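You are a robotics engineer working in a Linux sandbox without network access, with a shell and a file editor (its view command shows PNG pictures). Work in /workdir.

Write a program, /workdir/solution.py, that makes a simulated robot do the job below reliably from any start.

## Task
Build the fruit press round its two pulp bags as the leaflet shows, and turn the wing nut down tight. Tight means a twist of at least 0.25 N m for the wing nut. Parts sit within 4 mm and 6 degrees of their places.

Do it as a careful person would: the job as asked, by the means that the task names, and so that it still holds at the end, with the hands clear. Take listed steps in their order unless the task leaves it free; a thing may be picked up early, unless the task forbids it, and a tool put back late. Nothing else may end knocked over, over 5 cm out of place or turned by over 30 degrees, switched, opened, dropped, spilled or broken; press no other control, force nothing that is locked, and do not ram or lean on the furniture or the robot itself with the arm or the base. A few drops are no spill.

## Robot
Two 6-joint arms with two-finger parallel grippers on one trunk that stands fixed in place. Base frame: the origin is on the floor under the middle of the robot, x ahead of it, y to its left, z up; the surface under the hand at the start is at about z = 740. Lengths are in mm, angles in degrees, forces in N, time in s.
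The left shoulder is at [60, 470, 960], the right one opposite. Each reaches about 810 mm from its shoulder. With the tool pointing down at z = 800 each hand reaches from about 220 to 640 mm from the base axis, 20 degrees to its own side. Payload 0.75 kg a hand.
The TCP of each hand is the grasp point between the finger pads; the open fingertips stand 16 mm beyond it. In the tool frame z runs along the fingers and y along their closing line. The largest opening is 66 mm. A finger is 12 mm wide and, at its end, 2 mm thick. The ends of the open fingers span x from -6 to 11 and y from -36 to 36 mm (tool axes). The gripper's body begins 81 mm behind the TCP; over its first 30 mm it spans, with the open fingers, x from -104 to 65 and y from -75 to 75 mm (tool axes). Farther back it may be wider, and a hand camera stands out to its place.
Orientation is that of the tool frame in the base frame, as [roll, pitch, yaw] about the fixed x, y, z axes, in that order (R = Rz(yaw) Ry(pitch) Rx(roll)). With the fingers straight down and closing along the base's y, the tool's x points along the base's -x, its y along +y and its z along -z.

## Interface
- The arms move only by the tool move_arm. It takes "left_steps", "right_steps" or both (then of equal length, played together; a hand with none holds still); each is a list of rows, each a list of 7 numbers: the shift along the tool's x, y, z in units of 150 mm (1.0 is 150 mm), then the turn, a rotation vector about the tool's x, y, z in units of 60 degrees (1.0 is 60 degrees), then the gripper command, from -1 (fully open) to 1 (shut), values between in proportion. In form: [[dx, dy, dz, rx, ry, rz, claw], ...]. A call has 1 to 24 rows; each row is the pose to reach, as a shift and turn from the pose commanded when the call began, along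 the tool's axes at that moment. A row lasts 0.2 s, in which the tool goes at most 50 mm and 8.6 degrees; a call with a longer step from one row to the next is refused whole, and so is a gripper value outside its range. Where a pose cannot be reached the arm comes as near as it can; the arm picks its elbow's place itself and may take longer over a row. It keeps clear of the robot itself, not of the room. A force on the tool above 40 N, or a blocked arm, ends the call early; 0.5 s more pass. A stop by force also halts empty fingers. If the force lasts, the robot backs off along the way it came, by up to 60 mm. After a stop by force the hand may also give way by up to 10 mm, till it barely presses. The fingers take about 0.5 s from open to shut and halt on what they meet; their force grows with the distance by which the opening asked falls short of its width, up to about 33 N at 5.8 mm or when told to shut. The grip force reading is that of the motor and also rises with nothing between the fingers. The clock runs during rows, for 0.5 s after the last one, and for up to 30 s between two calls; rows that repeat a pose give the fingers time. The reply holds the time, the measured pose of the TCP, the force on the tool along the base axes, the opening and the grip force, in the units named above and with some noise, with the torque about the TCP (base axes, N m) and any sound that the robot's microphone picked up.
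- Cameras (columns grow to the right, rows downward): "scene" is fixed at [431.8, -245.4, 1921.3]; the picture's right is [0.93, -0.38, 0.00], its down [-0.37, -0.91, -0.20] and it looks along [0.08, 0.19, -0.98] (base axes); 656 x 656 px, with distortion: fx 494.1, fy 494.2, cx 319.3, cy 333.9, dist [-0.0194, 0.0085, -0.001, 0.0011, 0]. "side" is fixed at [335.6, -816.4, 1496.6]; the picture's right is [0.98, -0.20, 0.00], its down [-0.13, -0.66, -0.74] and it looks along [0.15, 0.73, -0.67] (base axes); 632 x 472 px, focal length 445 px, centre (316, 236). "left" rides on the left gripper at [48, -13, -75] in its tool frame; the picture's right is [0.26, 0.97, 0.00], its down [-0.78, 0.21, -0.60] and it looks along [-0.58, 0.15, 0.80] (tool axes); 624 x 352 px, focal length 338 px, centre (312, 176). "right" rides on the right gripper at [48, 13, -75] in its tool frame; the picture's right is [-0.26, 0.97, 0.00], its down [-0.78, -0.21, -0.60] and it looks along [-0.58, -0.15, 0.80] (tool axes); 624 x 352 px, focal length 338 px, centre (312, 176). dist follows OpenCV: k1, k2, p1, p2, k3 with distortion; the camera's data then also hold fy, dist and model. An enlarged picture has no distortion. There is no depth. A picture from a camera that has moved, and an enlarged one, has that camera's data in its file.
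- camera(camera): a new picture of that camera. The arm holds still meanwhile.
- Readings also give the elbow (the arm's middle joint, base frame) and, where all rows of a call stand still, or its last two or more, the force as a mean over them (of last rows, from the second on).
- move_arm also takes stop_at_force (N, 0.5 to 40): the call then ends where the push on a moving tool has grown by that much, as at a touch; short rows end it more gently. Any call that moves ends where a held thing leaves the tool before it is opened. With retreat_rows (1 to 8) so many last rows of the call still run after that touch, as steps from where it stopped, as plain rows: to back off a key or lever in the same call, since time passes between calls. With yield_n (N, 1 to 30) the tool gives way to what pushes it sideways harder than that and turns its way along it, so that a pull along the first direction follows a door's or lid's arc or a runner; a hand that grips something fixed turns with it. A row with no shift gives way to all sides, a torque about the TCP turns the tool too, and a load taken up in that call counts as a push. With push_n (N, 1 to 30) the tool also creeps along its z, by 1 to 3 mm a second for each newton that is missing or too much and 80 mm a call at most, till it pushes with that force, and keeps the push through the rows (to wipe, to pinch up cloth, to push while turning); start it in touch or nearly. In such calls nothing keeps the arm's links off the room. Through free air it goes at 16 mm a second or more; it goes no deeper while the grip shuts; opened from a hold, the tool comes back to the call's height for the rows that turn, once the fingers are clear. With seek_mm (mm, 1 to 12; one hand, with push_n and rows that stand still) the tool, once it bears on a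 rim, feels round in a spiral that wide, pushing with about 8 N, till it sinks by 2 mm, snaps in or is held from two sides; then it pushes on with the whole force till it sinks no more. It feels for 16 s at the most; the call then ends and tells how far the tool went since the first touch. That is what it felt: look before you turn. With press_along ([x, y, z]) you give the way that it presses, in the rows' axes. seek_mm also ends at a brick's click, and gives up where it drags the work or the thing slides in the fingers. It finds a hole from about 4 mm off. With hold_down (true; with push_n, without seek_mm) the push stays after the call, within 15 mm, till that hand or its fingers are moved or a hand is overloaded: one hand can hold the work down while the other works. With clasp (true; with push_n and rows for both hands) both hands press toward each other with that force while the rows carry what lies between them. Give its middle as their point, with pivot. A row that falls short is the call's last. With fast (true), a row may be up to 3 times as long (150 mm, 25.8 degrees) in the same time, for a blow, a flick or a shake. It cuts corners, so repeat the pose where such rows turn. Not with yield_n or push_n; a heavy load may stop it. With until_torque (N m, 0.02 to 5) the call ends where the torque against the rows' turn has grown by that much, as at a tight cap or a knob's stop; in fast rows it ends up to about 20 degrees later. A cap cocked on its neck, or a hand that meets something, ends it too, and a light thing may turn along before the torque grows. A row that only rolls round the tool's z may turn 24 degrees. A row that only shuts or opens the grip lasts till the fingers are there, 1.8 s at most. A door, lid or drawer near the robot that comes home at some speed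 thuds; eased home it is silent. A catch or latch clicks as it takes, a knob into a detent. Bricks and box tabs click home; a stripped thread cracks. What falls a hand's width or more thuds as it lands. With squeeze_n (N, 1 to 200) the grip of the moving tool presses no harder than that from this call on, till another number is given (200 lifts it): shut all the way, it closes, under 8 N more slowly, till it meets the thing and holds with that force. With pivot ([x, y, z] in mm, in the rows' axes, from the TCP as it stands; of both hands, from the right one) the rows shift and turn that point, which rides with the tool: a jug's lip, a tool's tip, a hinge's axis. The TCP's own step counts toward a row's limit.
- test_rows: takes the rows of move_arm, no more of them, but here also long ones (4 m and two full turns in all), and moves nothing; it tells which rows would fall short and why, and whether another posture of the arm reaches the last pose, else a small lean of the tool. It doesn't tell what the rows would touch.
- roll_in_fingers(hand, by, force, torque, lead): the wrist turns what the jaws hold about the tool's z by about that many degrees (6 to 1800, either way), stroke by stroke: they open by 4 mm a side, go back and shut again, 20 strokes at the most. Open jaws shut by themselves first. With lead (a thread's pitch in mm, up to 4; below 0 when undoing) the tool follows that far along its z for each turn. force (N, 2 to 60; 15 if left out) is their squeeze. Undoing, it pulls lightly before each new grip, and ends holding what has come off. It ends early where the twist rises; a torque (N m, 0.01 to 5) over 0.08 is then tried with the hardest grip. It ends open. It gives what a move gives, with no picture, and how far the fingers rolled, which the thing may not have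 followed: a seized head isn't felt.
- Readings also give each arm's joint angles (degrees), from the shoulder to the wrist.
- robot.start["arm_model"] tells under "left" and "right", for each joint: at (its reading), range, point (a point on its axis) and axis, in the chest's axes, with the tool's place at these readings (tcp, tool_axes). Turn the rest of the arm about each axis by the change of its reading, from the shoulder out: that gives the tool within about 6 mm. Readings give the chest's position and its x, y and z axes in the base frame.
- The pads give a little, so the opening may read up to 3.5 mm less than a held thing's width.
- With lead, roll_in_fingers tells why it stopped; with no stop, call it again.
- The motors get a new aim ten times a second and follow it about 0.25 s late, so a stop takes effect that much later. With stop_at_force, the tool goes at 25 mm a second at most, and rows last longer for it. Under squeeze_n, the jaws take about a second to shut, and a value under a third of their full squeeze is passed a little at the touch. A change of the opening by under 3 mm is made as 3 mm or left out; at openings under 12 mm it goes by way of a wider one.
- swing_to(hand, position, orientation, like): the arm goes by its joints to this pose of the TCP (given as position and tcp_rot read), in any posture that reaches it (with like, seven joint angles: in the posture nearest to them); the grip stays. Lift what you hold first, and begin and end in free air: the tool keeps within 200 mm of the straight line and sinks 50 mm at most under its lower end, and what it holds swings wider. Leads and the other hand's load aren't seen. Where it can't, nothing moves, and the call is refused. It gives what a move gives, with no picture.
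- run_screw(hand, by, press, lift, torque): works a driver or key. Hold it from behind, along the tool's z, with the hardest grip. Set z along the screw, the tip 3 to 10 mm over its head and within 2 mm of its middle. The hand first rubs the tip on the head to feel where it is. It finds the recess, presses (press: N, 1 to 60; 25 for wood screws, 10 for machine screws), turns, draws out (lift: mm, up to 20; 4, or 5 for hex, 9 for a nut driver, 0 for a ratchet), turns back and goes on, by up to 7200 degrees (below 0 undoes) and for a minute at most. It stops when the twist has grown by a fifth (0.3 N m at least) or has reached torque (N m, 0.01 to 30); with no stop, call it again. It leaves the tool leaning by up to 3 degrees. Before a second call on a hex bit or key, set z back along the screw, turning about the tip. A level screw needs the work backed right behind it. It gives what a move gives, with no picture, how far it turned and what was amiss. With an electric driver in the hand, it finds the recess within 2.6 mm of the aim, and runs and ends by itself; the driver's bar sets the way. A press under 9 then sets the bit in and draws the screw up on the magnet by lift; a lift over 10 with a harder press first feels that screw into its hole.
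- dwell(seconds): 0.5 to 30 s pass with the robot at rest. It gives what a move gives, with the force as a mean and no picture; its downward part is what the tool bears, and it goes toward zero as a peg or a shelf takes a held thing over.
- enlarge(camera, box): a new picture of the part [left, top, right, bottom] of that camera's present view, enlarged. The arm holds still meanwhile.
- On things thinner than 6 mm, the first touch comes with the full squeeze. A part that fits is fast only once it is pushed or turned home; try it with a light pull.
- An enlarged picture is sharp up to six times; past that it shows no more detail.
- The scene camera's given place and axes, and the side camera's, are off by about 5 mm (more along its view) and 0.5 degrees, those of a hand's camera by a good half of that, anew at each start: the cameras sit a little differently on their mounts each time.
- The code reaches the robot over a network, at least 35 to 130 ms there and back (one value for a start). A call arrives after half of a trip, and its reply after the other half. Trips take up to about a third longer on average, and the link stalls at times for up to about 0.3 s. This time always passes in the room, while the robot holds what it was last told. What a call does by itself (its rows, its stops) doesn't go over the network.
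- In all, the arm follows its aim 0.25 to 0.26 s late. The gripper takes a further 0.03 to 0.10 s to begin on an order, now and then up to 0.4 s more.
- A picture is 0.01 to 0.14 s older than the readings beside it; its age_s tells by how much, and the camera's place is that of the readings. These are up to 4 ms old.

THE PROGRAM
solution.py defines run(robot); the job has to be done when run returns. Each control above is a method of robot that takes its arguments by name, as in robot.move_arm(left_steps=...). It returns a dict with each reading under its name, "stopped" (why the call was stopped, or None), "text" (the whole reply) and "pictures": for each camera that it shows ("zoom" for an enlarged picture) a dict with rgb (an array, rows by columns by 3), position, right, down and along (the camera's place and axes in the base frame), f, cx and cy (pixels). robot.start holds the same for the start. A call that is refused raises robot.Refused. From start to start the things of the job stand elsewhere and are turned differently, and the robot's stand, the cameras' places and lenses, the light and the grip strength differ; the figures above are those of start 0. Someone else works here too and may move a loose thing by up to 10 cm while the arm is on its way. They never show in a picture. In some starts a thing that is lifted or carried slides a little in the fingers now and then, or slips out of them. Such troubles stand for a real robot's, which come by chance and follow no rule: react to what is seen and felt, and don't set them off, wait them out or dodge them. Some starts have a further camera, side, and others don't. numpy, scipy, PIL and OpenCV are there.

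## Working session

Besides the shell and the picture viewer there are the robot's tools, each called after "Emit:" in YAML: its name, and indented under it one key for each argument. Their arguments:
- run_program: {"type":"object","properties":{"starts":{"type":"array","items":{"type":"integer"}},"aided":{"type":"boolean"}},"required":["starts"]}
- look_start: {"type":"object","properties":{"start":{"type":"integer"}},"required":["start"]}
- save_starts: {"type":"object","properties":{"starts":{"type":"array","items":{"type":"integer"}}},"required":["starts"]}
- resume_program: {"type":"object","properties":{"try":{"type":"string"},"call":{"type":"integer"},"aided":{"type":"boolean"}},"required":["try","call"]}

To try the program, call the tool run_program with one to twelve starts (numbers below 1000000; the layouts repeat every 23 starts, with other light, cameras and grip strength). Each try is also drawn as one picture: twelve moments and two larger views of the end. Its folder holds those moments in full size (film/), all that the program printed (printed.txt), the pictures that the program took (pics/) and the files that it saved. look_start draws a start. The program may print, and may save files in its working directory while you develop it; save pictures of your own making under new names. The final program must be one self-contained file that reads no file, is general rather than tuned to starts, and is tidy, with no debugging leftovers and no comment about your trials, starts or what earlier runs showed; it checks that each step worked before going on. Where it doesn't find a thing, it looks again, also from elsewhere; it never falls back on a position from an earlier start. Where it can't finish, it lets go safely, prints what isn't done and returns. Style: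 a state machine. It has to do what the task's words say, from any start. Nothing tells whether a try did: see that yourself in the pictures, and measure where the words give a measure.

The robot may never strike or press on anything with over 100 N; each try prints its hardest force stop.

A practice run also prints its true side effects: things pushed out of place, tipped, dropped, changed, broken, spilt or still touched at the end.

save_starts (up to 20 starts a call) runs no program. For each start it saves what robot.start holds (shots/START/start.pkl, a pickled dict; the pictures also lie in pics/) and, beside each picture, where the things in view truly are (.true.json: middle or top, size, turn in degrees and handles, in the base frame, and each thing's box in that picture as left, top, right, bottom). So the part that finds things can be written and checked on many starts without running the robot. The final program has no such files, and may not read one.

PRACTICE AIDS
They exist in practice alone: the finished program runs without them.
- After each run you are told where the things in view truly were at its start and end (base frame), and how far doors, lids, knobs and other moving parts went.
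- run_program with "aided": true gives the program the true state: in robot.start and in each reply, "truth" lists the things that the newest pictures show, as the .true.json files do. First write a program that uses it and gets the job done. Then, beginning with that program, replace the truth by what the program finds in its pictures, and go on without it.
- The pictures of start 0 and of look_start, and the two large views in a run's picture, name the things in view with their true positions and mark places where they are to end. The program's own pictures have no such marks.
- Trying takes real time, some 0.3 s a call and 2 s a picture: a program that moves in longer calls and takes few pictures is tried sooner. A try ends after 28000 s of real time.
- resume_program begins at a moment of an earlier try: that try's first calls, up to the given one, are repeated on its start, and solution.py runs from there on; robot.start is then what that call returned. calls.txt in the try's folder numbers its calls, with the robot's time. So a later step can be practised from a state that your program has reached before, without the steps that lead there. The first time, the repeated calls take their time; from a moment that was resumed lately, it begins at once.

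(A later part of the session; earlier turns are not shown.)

View /workdir/runs/032_start524/film.png

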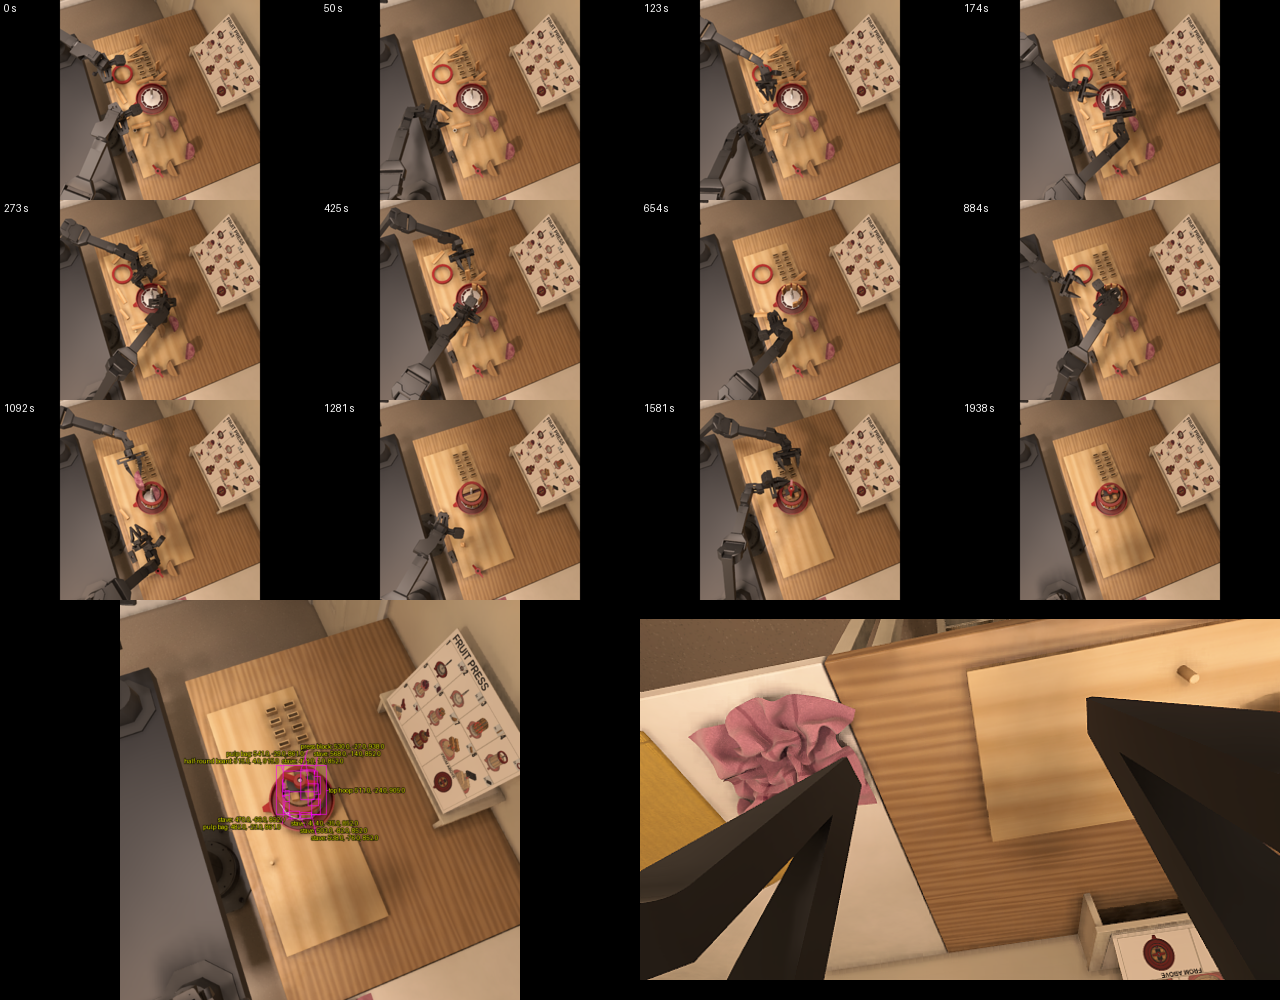

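```bash
cd /workdir && cat src/52_nudging.py && wc -l src/*.py
```

```text
# ---------------------------------------------------------------- planning to move a part with the fingertips

FINGERTIP, HOVER = np.array([5.5, 0, 16]), 7.0
# Parts under this weight may be dragged along the bench by their top, and passed to and fro.
LIGHT = 0.06
# Standing a bag up: how far the fingertips have drawn and sunk, and how hard they draw and press down.
TIPPING = np.array([(0, 2, 0, 8), (7, 2, 2, 8), (28, 2, 2, 8), (35, 2, 0, 8), (70, 2, 0, 8), (84, -8, 0, 0)])
TIPPING_TOUCH = -11 * Z


class Nudge(Taking):
    """How the fingertips move a part without holding it. They come to it like in a Taking, go on by the
    shift touch, make a level stroke, and bring it from the pose start to the pose outcome.
    final: it can be taken there."""

    def __init__(self, arm, part, tool, opening, q, score, touch, stroke, outcome):
        super().__init__(arm, part, inv(part.pose) @ tool, None, opening, 0.0, q, score)
        self.touch, self.stroke, self.start, self.outcome, self.final = touch, stroke, part.pose, outcome, False
        self.on_top, self.tips = unit(touch)[2] < -0.5, outcome[2, :3] @ part.pose[2, :3] < 0.7


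class Contact:
    """The best tool poses in which an arm's fingertips can hover over a spot on a part."""

    def __init__(self, arm, part, spot, normal, opening, obstacles):
        self.arm, self.part, self.opening, self.obstacles = arm, part, opening, obstacles
        self.touch = -(HOVER + 5 * (normal[2] < 0.5) + opening / 5) * normal
        azimuths = [azimuth(-normal)] if opening else azimuth(part.middle - arm.shoulder) + np.arange(-100, 101, 20)
        pitches = np.array([114, 125, 136, 141.5, 147, 158, 169, 180])
        aims = (turn(Z, azimuths)[:, None, None] @ turn(Y, pitches)[:, None]
                @ turn(Z, [0, 180] + [90, -90] * (not opening))).reshape(-1, 4, 4)
        tools = shift(spot - self.touch) @ aims @ shift(-FINGERTIP)
        scores = appraise(arm, tools[:, None], opening, obstacles + part.solids)[0]
        best = ranked(scores + np.abs(aims[:, 2, 0]) - 2 * aims[:, :3, 2] @ normal, 36)
        self.tools = tools[best[::1 if opening else 2]]

    def nudges(self, stroke, outcome):
        """The best Nudge, if any, that makes a stroke from here."""
        paths = shift(self.touch + np.outer((0, 0.3, 0.65, 1), stroke)) @ self.tools[:, None]
        scores, q = appraise(self.arm, paths, self.opening, self.obstacles)
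        return [Nudge(self.arm, self.part, self.tools[i], self.opening, q[i], scores[i], self.touch, stroke, outcome)
                for i in ranked(scores - 0.07 * np.arange(len(paths)), 1)]


def flats(part):
    """Spots on a part, with their normals, that are wide enough for a fingertip."""
    spots, normals = apply(part.pose, part.kind.points), part.kind.normals @ part.pose[:3, :3].T
    around = 7 * unit(np.cross(normals[:, None], np.vstack([np.eye(3), -np.eye(3)])))
    wide = part.solids.distance((spots - 3 * normals)[:, None] + around * (np.abs(around[..., 2:]) < 5.5), 1).max(1) < 0
    return spots[wide], normals[wide]


def flanks(stave):
    """Spots round a lying stave, however it is tilted, each with the level normal of its outline."""
    axis, corners = stave.pose[:3, 2], stave.kind.corners @ stave.pose[:3, :3].T
    along, across = unit([axis * [1, 1, 0], np.cross(Z, axis)])
    for normal, station in ((along, 0), (-along, 0), *itertools.product((across, -across), (-54, -30, 0, 30, 54))):
        face = corners[np.argsort(corners @ normal)[-4:]]
        spot = stave.middle + face.mean(0) + station * axis + np.ptp(face @ normal) / 2 * (normal - Z)
        ground = MAT if MAT_COLUMN.distance(spot + np.outer((0, 8), normal)).min() < 6 else TABLE
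        if spot[2] > ground - 0.5:
            yield np.append(spot[:2], max(spot[2], ground + 4.5)), normal, 0.0


def handholds(part):
    """Spots far apart to push a part by its side, or to drag a light one by its top, each with its normal
    and the fingers' opening. A fallen bag is pushed by an end; spread fingers keep it from swerving."""
    if fallen(part):
        across, axis = unit(part.pose[:3, 1] * [1, 1, 0]), part.pose[:3, 2]
        return [(part.middle + 43 * end + aside * across, end, opening) for end in (axis, -axis)
                for aside, opening in ((0, 36.0), (0, 0.0), (25, 0.0), (-25, 0.0))]
    spots, normals = flats(part)
    tops, sides, holds = (normals[:, 2] > 0.65) & (part.kind.weight < LIGHT), np.abs(normals[:, 2] + 0.08) < 0.57, []
    inside = part.solids.distance((spots - 4 * normals)[:, None] + np.outer(np.arange(-30, 31), Z), 1) < 0
    lowest, height = inside.argmax(1) - 30, inside.sum(1)
    spots[:, 2] += sides * (lowest + np.minimum(height / 2, 15) - 4 * normals[:, 2])
    sides &= (lowest > -30) & (GROUND.distance(spots) > 3)
    if part.kind is STAVE and abs(part.pose[2, 2]) < 0.3:
        sides[:], holds = False, list(flanks(part))
    for some, count in ((np.nonzero(tops)[0], 5), (np.nonzero(sides)[0], 12)):
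        chosen = list(some[:1])
        while len(chosen) < min(count, len(some)):
            marks = spots + 15 * normals
            chosen.append(some[np.linalg.norm(marks[some, None] - marks[chosen], axis=2).min(1).argmax()])
        holds += [(spots[i], normals[i], 0.0) for i in chosen]
    return holds


def unhindered(part, poses, obstacles):
    """Whether a part can go through the poses (last stack axis) without running into the obstacles."""
    sunk = np.minimum(obstacles.distance(apply(part.pose, part.kind.dots), 0), 0)
    return (obstacles.distance(apply(poses, part.kind.dots), 0) - sunk).min((-1, -2)) > -1.5


def slidings(part, spot, normal, opening, obstacles, steps=8):
    """The strokes from a spot that slide a part along the bench, and not off it, each with its outcome.
    A part swerves when one fingertip pushes it by its side."""
    on_top = normal[2] > 0.5
    ways = AROUND if on_top else heading(azimuth(-normal) + np.array([0, 17, -17, 33, -33][:3 if opening else 5]))
    strokes = np.vstack([length * ways for length in (20, 40, 65, 95, 125)])
    gyration = 0.72 * ((part.points - part.middle)[:, :2] ** 2).sum(1).max()
    poses = [part.pose + np.zeros((len(strokes), 1, 1))]
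    for step in range(steps):
        contact = spot + strokes * step / steps
        lever = (contact - poses[-1][:, :3, 3]) * [1, 1, 0]
        spin = (not on_top and not opening) * np.cross(lever, strokes / steps)[:, 2] / (gyration + (lever ** 2).sum(1))
        poses.append(shift(contact + strokes / steps) @ turn(Z, np.degrees(spin)) @ shift(-contact) @ poses[-1])
    x, y = poses[-1][:, :2, 3].T
    free = (x > np.clip(part.middle[0] - 21, -244, -200)) & (x < 260) & (np.abs(y) < 540)
    poses = np.stack(poses[1:], 1)
    free &= unhindered(part, poses, obstacles) & unhindered(part, pose(part.pose[:3, :3], poses[..., :3, 3]), GROUND)
    if not on_top:
        free &= angle_between(-poses[:, -1, :3, :3] @ (normal @ part.pose[:3, :3]), strokes) < 50
    elif apply(part.pose, part.kind.corners)[:, 2].min() > MAT - 5:
        # Pressed beyond the mat's edge, a part on the mat tips.
        free &= np.maximum(MAT_COLUMN.distance(spot + strokes), MAT_COLUMN.distance(spot)) < -7
    return [(stroke, T if obstacles.distance(apply(T, part.kind.dots) - 6 * Z, 1).min() < 0 else settled(part.kind, T))
            for stroke, T in zip(strokes[free], poses[free, -1])]


def tippings(part, obstacles):
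    """The ways to stand a fallen bag on an end: the fingertips press on it near that end and draw it over.
    For each end: tool paths with their merits, the stroke and the outcome. The mat's edge may be under
    the bag's side when it stands, but should not lie across its way."""
    askew, pitches, rolls = np.array(list(itertools.product((0, 18, -18, 36, -36), (58, 51, 44), (0, 180, 90, -90)))).T
    for way in np.outer((1, -1), part.pose[:3, 2])[:2 * fallen(part)]:
        ahead, up = unit(way * [1, 1, 0]), unit(Z - way[2] * way)
        hinge, spot = part.middle + 40 * way - 19.5 * up, part.middle + 22 * way + 19.5 * up
        tilts = turn(np.cross(Z, ahead), np.linspace(0, angle_between(way, -Z), 7))
        poses = shift(hinge) @ tilts @ shift(-hinge) @ part.pose
        outside = MAT_COLUMN.distance(apply(poses[-1], part.kind.corners))
        clear = max(outside.min(), -outside.max())
        if unhindered(part, shift(4 * Z) @ poses[1:], obstacles.grown(3)):
            tools = shift(spot) @ pointing(azimuth(ahead) + askew, pitches, rolls) @ shift(-FINGERTIP)
            crossing = np.ptp(MAT_COLUMN.distance(poses[-1, :3, 3] + np.outer((0, 1), ahead))) ** 2
            merits = (crossing * (min(clear - 25, 0) / 4 - 8 * (clear < 2))
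                      - np.abs(pitches - 57) / 10 - np.abs(askew) / 12 - (rolls % 180 == 0))
            stops = np.vstack([-TIPPING_TOUCH, TIPPING[[0, 4, 5], :2] @ [ahead, -Z]])
            yield shift(stops) @ tools[:, None], merits, TIPPING[-1, 0] * ahead, poses[-1]


def promise(shoulders, tools, openings, obstacles):
    """A score for tool poses that falls off smoothly where they are cramped or out of reach."""
    wrists = tools[..., None, :3, 3] - HAND * tools[..., None, :3, 2]
    stretch = np.linalg.norm(wrists - shoulders, axis=-1).min(-1)
    return hand_room(tools, openings, obstacles) / 2 - np.maximum(stretch - 540, 0) / 7


def prospect(shoulders, part, obstacles):
    """How handily a part would lie, to be taken or stood up."""
    if fallen(part):
        return max(((promise(shoulders, paths[::4], 0.0, obstacles).min(1) + merits[::4]).max()
                    for paths, merits, *_ in tippings(part, obstacles)), default=-40)
    grasps = Grasps.of(part.kind)
    tools = part.pose @ grasps.poses
    twin, index = np.nonzero((tools[..., 2, 2] < -0.4) & (np.abs(tools[..., 2, 1]) < 0.6) & (tools[..., 2, 0] > -0.1))
    some = slice(0, None, len(index) // 100 + 1)
    scores = promise(shoulders, tools[twin, index][some], grasps.widths[index][some] + 2 * STAND_OFF, obstacles)
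    return (np.sort(np.append(scores + grasps.merits[index][some], [-40] * 5))[-5:].mean()
            + obstacles.distance(part.points, 40).mean() / 6 - 10 * pinned(part, obstacles))


def staleness(part, touch, stroke, outcome, past):
    """What speaks against a nudge: that it leads to where the part lies or has lain,
    or that one of the past Nudges was like it and left the part here."""
    def alike(A, B):
        return np.exp(-(twist(inv(A) @ B @ part.kind.twins) ** 2).sum(1).min() / 400)

    def repeats(old):
        return (angle_between(old.touch, touch) < 30) * (1 + (angle_between(old.stroke, stroke) < 40))

    return 4 * alike(part.pose, outcome) + sum(
        6 * alike(old.start, outcome) + 4 * alike(old.start, part.pose) * repeats(old) for old in past)


def nudging_options(arms, part, obstacles, past):
    """The ways to nudge a part, each as its worth, its outcome, and a function that gives the Nudges for it."""
    shoulders, prospects = np.array([arm.shoulder for arm in arms]), {}
    arms = [arm for arm, shoulder in zip(arms, shoulders) if np.linalg.norm(part.middle - shoulder) < 830]

    def tips(arm, paths, merits, stroke, outcome):
        scores, q = appraise(arm, paths, 0.0, obstacles)
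        scores = scores + merits - merits.max()
        return [Nudge(arm, part, paths[i, 0], 0.0, q[i], scores[i], TIPPING_TOUCH, stroke, outcome)
                for i in ranked(scores, 6)[::2]]

    for (paths, merits, *move), arm in itertools.product(tippings(part, obstacles), arms):
        worth = 9 + merits.max() - staleness(part, -Z, *move, past)
        yield worth, move[1], functools.partial(tips, arm, paths, merits, *move)
    for hold in handholds(part):
        contacts = [contact for contact in (Contact(arm, part, *hold, obstacles) for arm in arms) if len(contact.tools)]
        # On a part's top the fingertips tend to slide, the more so if it slopes or has been tried already.
        doubt = (not hold[2]) + (hold[1][2] > 0.5) * (3 + 250 * (1 - hold[1][2]) ** 2 + sum(old.on_top for old in past))
        for stroke, outcome in slidings(part, *hold, obstacles) if contacts else ():
            change = twist(shift(-part.middle) @ outcome @ inv(part.pose) @ shift(part.middle))
            key = tuple((change / 6).round())
            if key not in prospects:
                prospects[key] = (prospect(shoulders, Part(part.kind, outcome), obstacles)
                                  - np.linalg.norm(change * [1, 1, 1, 0, 0, 1.5]) / 50)
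            worth = prospects[key] - doubt - staleness(part, -hold[1], stroke, outcome, past)
            yield from ((worth, outcome, functools.partial(contact.nudges, stroke, outcome)) for contact in contacts)


def best_nudges(arms, parts, surroundings, failures, past, count):
    """Some possible Nudges with outcomes of all sorts, the best first."""
    options, found = [option for part in parts for option in nudging_options(arms, part, surroundings(part), past)], []
    for worth, outcome, nudges in sorted(options, key=lambda option: -option[0]):
        if len(found) < count and sum(gone(outcome, other.outcome) < 25 for other in found) < 2:
            for nudge in nudges():
                nudge.score += worth - 7 * likeness(nudge.tool, failures)
                found += [nudge] * nudge.find_way(surroundings(nudge.part))
    return sorted(found, key=lambda nudge: -nudge.score)


def plan_nudging(arms, parts, job, values, surroundings, failures, past):
    """The best Nudge after which one of the parts can be taken, else the one that lets a good one follow;
    None if there is none."""
    def after(nudge):
        return arms, [Part(job.kind, nudge.outcome)], lambda _: surroundings(nudge.part)

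    def outlook(nudge):
        following = [nudge] if nudge.tips else best_nudges(*after(nudge), [], [*past, nudge], 4)
        return nudge.score / 2 + max((then.score for then in following), default=-60)

    nudges = best_nudges(arms, parts, surroundings, failures, past, 30)
    for nudge in nudges[:12]:
        _, moved, others = after(nudge)
        nudge.final = (nudge.score > 7 if nudge.tips
                       else bool(plan_picking(arms, moved, job, values, others, [], SQUARE)))
        if nudge.final:
            return nudge
    return max(nudges, key=outlook, default=None)


def plan_adjusting(arms, part, goal, obstacles):
    """The best Nudge that drags a part in the press by its top to a goal close by; None if there is none.
    From its trailing end, a tall part is least likely to tip."""
    spots, normals = flats(part)
    nudges, way = [], unit((goal[:3, 3] - part.middle) * [1, 1, 0])
    for spot in spots[normals[:, 2] > 0.9]:
        stroke = (apply(goal @ inv(part.pose), spot[None])[0] - spot) * [1, 1, 0]
        outcome = shift(stroke) @ part.pose
        left = np.linalg.norm(apply(outcome - goal, part.kind.corners)[:, :2], axis=1).max()
        for arm in arms:
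            for nudge in Contact(arm, part, spot, Z, 0.0, obstacles).nudges(stroke, outcome):
                nudge.score -= 2 * left + (spot - part.middle) @ way / 8
                nudges.append(nudge)
    nudges.sort(key=lambda nudge: -nudge.score)
    return next((nudge for nudge in nudges[:10] if nudge.find_way(obstacles)), None)
   296 src/10_geometry.py
    23 src/20_kit.py
   152 src/25_parts.py
   348 src/30_vision.py
   203 src/35_finder.py
   207 src/40_arm_model.py
   264 src/45_arm.py
   452 src/50_planner.py
   251 src/52_nudging.py
    19 src/55_leaflet.py
   201 src/60_cell.py
   349 src/70_skills.py
   161 src/75_nut.py
   231 src/80_machine.py
  3157 total
```

```bash
cd /workdir && cat src/80_machine.py
```

```text
# ---------------------------------------------------------------- the state machine

class State(enum.Enum):
    (START, SURVEY, CHOOSE, NUDGE, PICK, EXAMINE, CARRY, HAND_OVER, PUT, LAY_DOWN, CHECK, ADJUST, CRANK, TIGHTEN,
     RECOVER, FINISH, END) = range(17)


class Builder:
    """Works through the leaflet. Each state is a method that returns the next state."""
    # How many setbacks it takes for one part, and in all, before it gives up.
    PATIENCE, ENDURANCE = 28, 70

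    def __init__(self, robot):
        self.cell, self.jobs, self.snug, self.tight = Cell(robot), list(LEAFLET), False, False
        self.plan = self.values = self.placed = self.sought = self.troubled = None
        self.surveys = self.passes = self.adjustments = self.twists = 0
        self.mishaps = self.misses = self.setbacks = self.all_setbacks = 0
        self.failures, self.nudges, self.flaws = [], [], []

    @property
    def job(self):
        return self.jobs[0].at(self.cell.press)

    @property
    def holder(self):
        return next((arm for arm in self.cell.arms if arm.load), None)

    def run(self, state=State.START):
        while state is not State.END:
            try:
                state = getattr(self, state.name.lower())()
            except (Trouble, self.cell.robot.Refused, ArithmeticError, LookupError, ValueError, cv2.error) as trouble:
                print(f"{state.name}: {trouble}")
                self.troubled, state = state, self.set_back(State.RECOVER)

    def set_back(self, state):
        """Counts a setback; gives the state, or FINISH if there have been too many."""
        self.setbacks, self.all_setbacks = self.setbacks + 1, self.all_setbacks + 1
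        return state if self.setbacks < self.PATIENCE and self.all_setbacks < self.ENDURANCE else State.FINISH

    def start(self):
        self.cell.find_press()
        return State.SURVEY

    def survey(self):
        """Looks round the part that has been moved or missed; if it is not there, all over the bench."""
        sought, self.sought = self.sought, None
        self.surveys += 1
        self.cell.survey(30 * heading(137 * self.surveys) * (self.surveys > 1), sought)
        return State.SURVEY if sought and self.cell.lacks(sought.kind) else State.CHOOSE

    def rate_grasps(self):
        self.values = {arm: self.job.values(arm, self.cell.obstacles()) for arm in self.cell.arms}

    def plan_for(self, parts):
        """A Taking of one of the parts; a Nudge instead if there is none, or only a doubtful one."""
        task = self.cell.arms, parts, self.job, self.values, self.cell.obstacles, self.failures
        taking, stuck = plan_taking(*task), self.misses % 3 == 2
        doubtful = taking and taking.leaning and self.job.kind.weight < LIGHT and len(self.nudges) % 4 < 3
        nudge = plan_nudging(*task, self.nudges) if not taking or stuck or doubtful else None
        return nudge if nudge and (not taking or stuck or nudge.final or taking.score < 3) else taking

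    def choose(self):
        """Plans to take a part for the next place, or to move one so that it can be taken.
        One that lies on the press goes first; if it is stuck in the place itself, it has to stay."""
        cell, job = self.cell, self.job
        parts = [part for part in cell.loose if part.kind is job.kind]
        if not parts:
            raise Trouble(f"no {job.kind.name} is in view")
        self.rate_grasps()
        on_press = [part for part in parts if np.hypot(*part.middle[:2]) < 100 and part.middle[2] > 800]
        for some in filter(None, (on_press, parts)):
            self.plan = self.plan_for(some)
            if self.plan:
                return State.NUDGE if isinstance(self.plan, Nudge) else State.PICK
            for part in on_press:
                if np.linalg.norm(part.middle - job.middle) < 15:
                    cell.loose.remove(part)
                    self.flaws.append(f"set a {part.kind.name} right")
                    return self.build_in(part)
        raise Trouble(f"no {job.kind.name} can be taken")

    def attempt(self, skill):
        """Carries out the plan for a loose part; if that fails, the part has to be found anew."""
        part, tool = self.plan.part, self.plan.tool
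        self.sought = part
        try:
            return skill(self.cell, self.plan)
        except Trouble:
            self.failures.append(tool)
            self.misses, part.quality = self.misses + 1, 0.0
            raise

    def nudge(self):
        self.nudges.append(self.plan)
        self.attempt(nudge_part)
        self.misses = 0
        return self.set_back(State.SURVEY)

    def pick(self):
        self.passes = self.mishaps = self.adjustments = 0
        return State.CARRY if self.attempt(pick) else State.EXAMINE

    def examine(self):
        """Finds out how the load sits now. The hoop would swivel if it were held out sideways."""
        arm = self.holder
        if arm.load.kind is not HOOP:
            examine(self.cell, arm)
        elif not look_in_hand(self.cell, arm) or abs(arm.opening - HOOP_WALL) > 2.2:
            return State.LAY_DOWN
        return State.CARRY

    def carry(self):
        """Plans to put the load in its place, else to pass it to the other hand, else to lay it down."""
        arm, other, obstacles = self.holder, self.cell.other(self.holder), self.cell.obstacles()
        self.placed = self.sought = None
        if self.mishaps >= 3:
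            return State.LAY_DOWN
        hold = arm, arm.load, arm.width
        putting, passing = plan_putting(*hold, self.job, obstacles), None
        poor = not self.passes and putting and putting.score < self.values[other].max() - PASSING - 2
        if poor or (not putting and self.passes < 4):
            passing = plan_passing(*hold, other, self.values[other], obstacles)
        if not putting and not passing and self.passes < 3 and arm.load.kind.weight < LIGHT:
            passing = plan_lending(*hold, other, self.values[arm], obstacles)
        self.plan = passing or putting
        return State.HAND_OVER if passing else State.PUT if putting else State.LAY_DOWN

    def hand_over(self):
        as_planned = hand_over(self.cell, self.holder, *self.plan)
        self.passes += 1
        return State.CARRY if as_planned else State.EXAMINE

    def put(self):
        self.cell.travel(self.holder, self.plan.way_in.q[-1], self.plan.sweep)
        self.placed = Part(self.job.kind, self.plan.goal)
        put(self.cell, self.holder, self.job, self.plan, self.placed)
        return State.CHECK

    def lay_down(self):
        self.sought = lay_down(self.cell, self.holder)
        return self.set_back(State.SURVEY)

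    def check(self):
        """Measures the part that was just put; it may need shifting, or taking out again."""
        cell, seen = self.cell, inspect(self.cell, self.placed)
        level, height = misfit(seen, self.placed.pose)
        shiftable = seen.quality > CLEAR_FIT and seen.kind in SHIFTABLE and height < 1
        if shiftable and WELL < level < 3 and self.adjustments < 3:
            self.plan = plan_adjusting(cell.arms, seen, self.placed.pose, cell.obstacles())
            if self.plan:
                return State.ADJUST
        self.placed = None
        if seen.quality < CLEAR_FIT:
            raise Trouble(f"the {seen.kind.name} is not in its place")
        if max(level, height) < 1:
            return self.build_in(seen)
        print(f"CHECK: the {seen.kind.name} does not sit right")
        cell.loose.append(seen)
        return self.set_back(State.CHOOSE)

    def adjust(self):
        self.adjustments += 1
        self.cell.loose.append(self.plan.part)
        try:
            adjust(self.cell, self.plan, self.placed.pose)
        finally:
            self.cell.loose.remove(self.plan.part)
        return State.CHECK

    def build_in(self, part):
        self.cell.built.append(part)
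        self.jobs.pop(0)
        self.setbacks, self.misses, self.nudges = 0, 0, []
        return State.CHOOSE if self.jobs else State.CRANK

    def crank(self):
        if thread_left(self.cell) > STROKE:
            crank_nut(self.cell)
        return State.TIGHTEN

    def tighten(self):
        went, self.snug, self.tight = twist_nut(self.cell, self.snug)
        self.twists += 1
        if self.tight:
            return State.FINISH
        return State.CRANK if went > 8 and self.twists < 40 else self.set_back(State.CRANK)

    def recover(self):
        """Frees the hands, and finds out what they hold."""
        cell = self.cell
        self.mishaps += 1
        reply = cell.robot.dwell(seconds=0.5)
        for arm in cell.arms:
            arm.read(reply)
            arm.slack.forget()
            if arm.opening < 4:
                arm.hold(None)
        for arm in sorted(cell.arms, key=lambda arm: arm.load is not None):
            other = cell.other(arm)
            near = other.solids() + bodies(filter(None, (other.load and other.held, not self.holder and self.placed)))
            if not arm.load and arm.claw == 1 and arm.opening > 4:
                arm.set_jaws(arm.opening + 2 * STAND_OFF)
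            if arm.room(arm.q, cell.obstacles() + GROUND + near) < 15:
                back_off(cell, arm, [Z] if arm.load else backward(arm.tool), near)
        if self.holder:
            return State.CARRY if self.troubled is State.EXAMINE else State.EXAMINE
        if not self.jobs:
            self.jobs, self.placed = LEAFLET[-1:], cell.built.pop()
        if self.setbacks % 4 == 3:
            self.sought = None
        return State.START if cell.scene is None else State.CHECK if self.placed else State.SURVEY

    def finish(self):
        """Lets go, clears the hands, and tells what is left to do."""
        steps = [functools.partial(lay_down, self.cell, self.holder)] * (self.holder is not None)
        for step in steps + [functools.partial(self.cell.park, arm) for arm in self.cell.arms]:
            try:
                step()
            except (Trouble, self.cell.robot.Refused) as trouble:
                print(f"FINISH: {trouble}")
        left = self.flaws + [f"fit the {job.kind.name}" for job in self.jobs]
        left += ["tighten the wing nut"] * (not self.tight)
        print("Not done: " + ", ".join(left) if left else "The press is built and the wing nut is tight.")
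        return State.END


def run(robot):
    Builder(robot).run()
```

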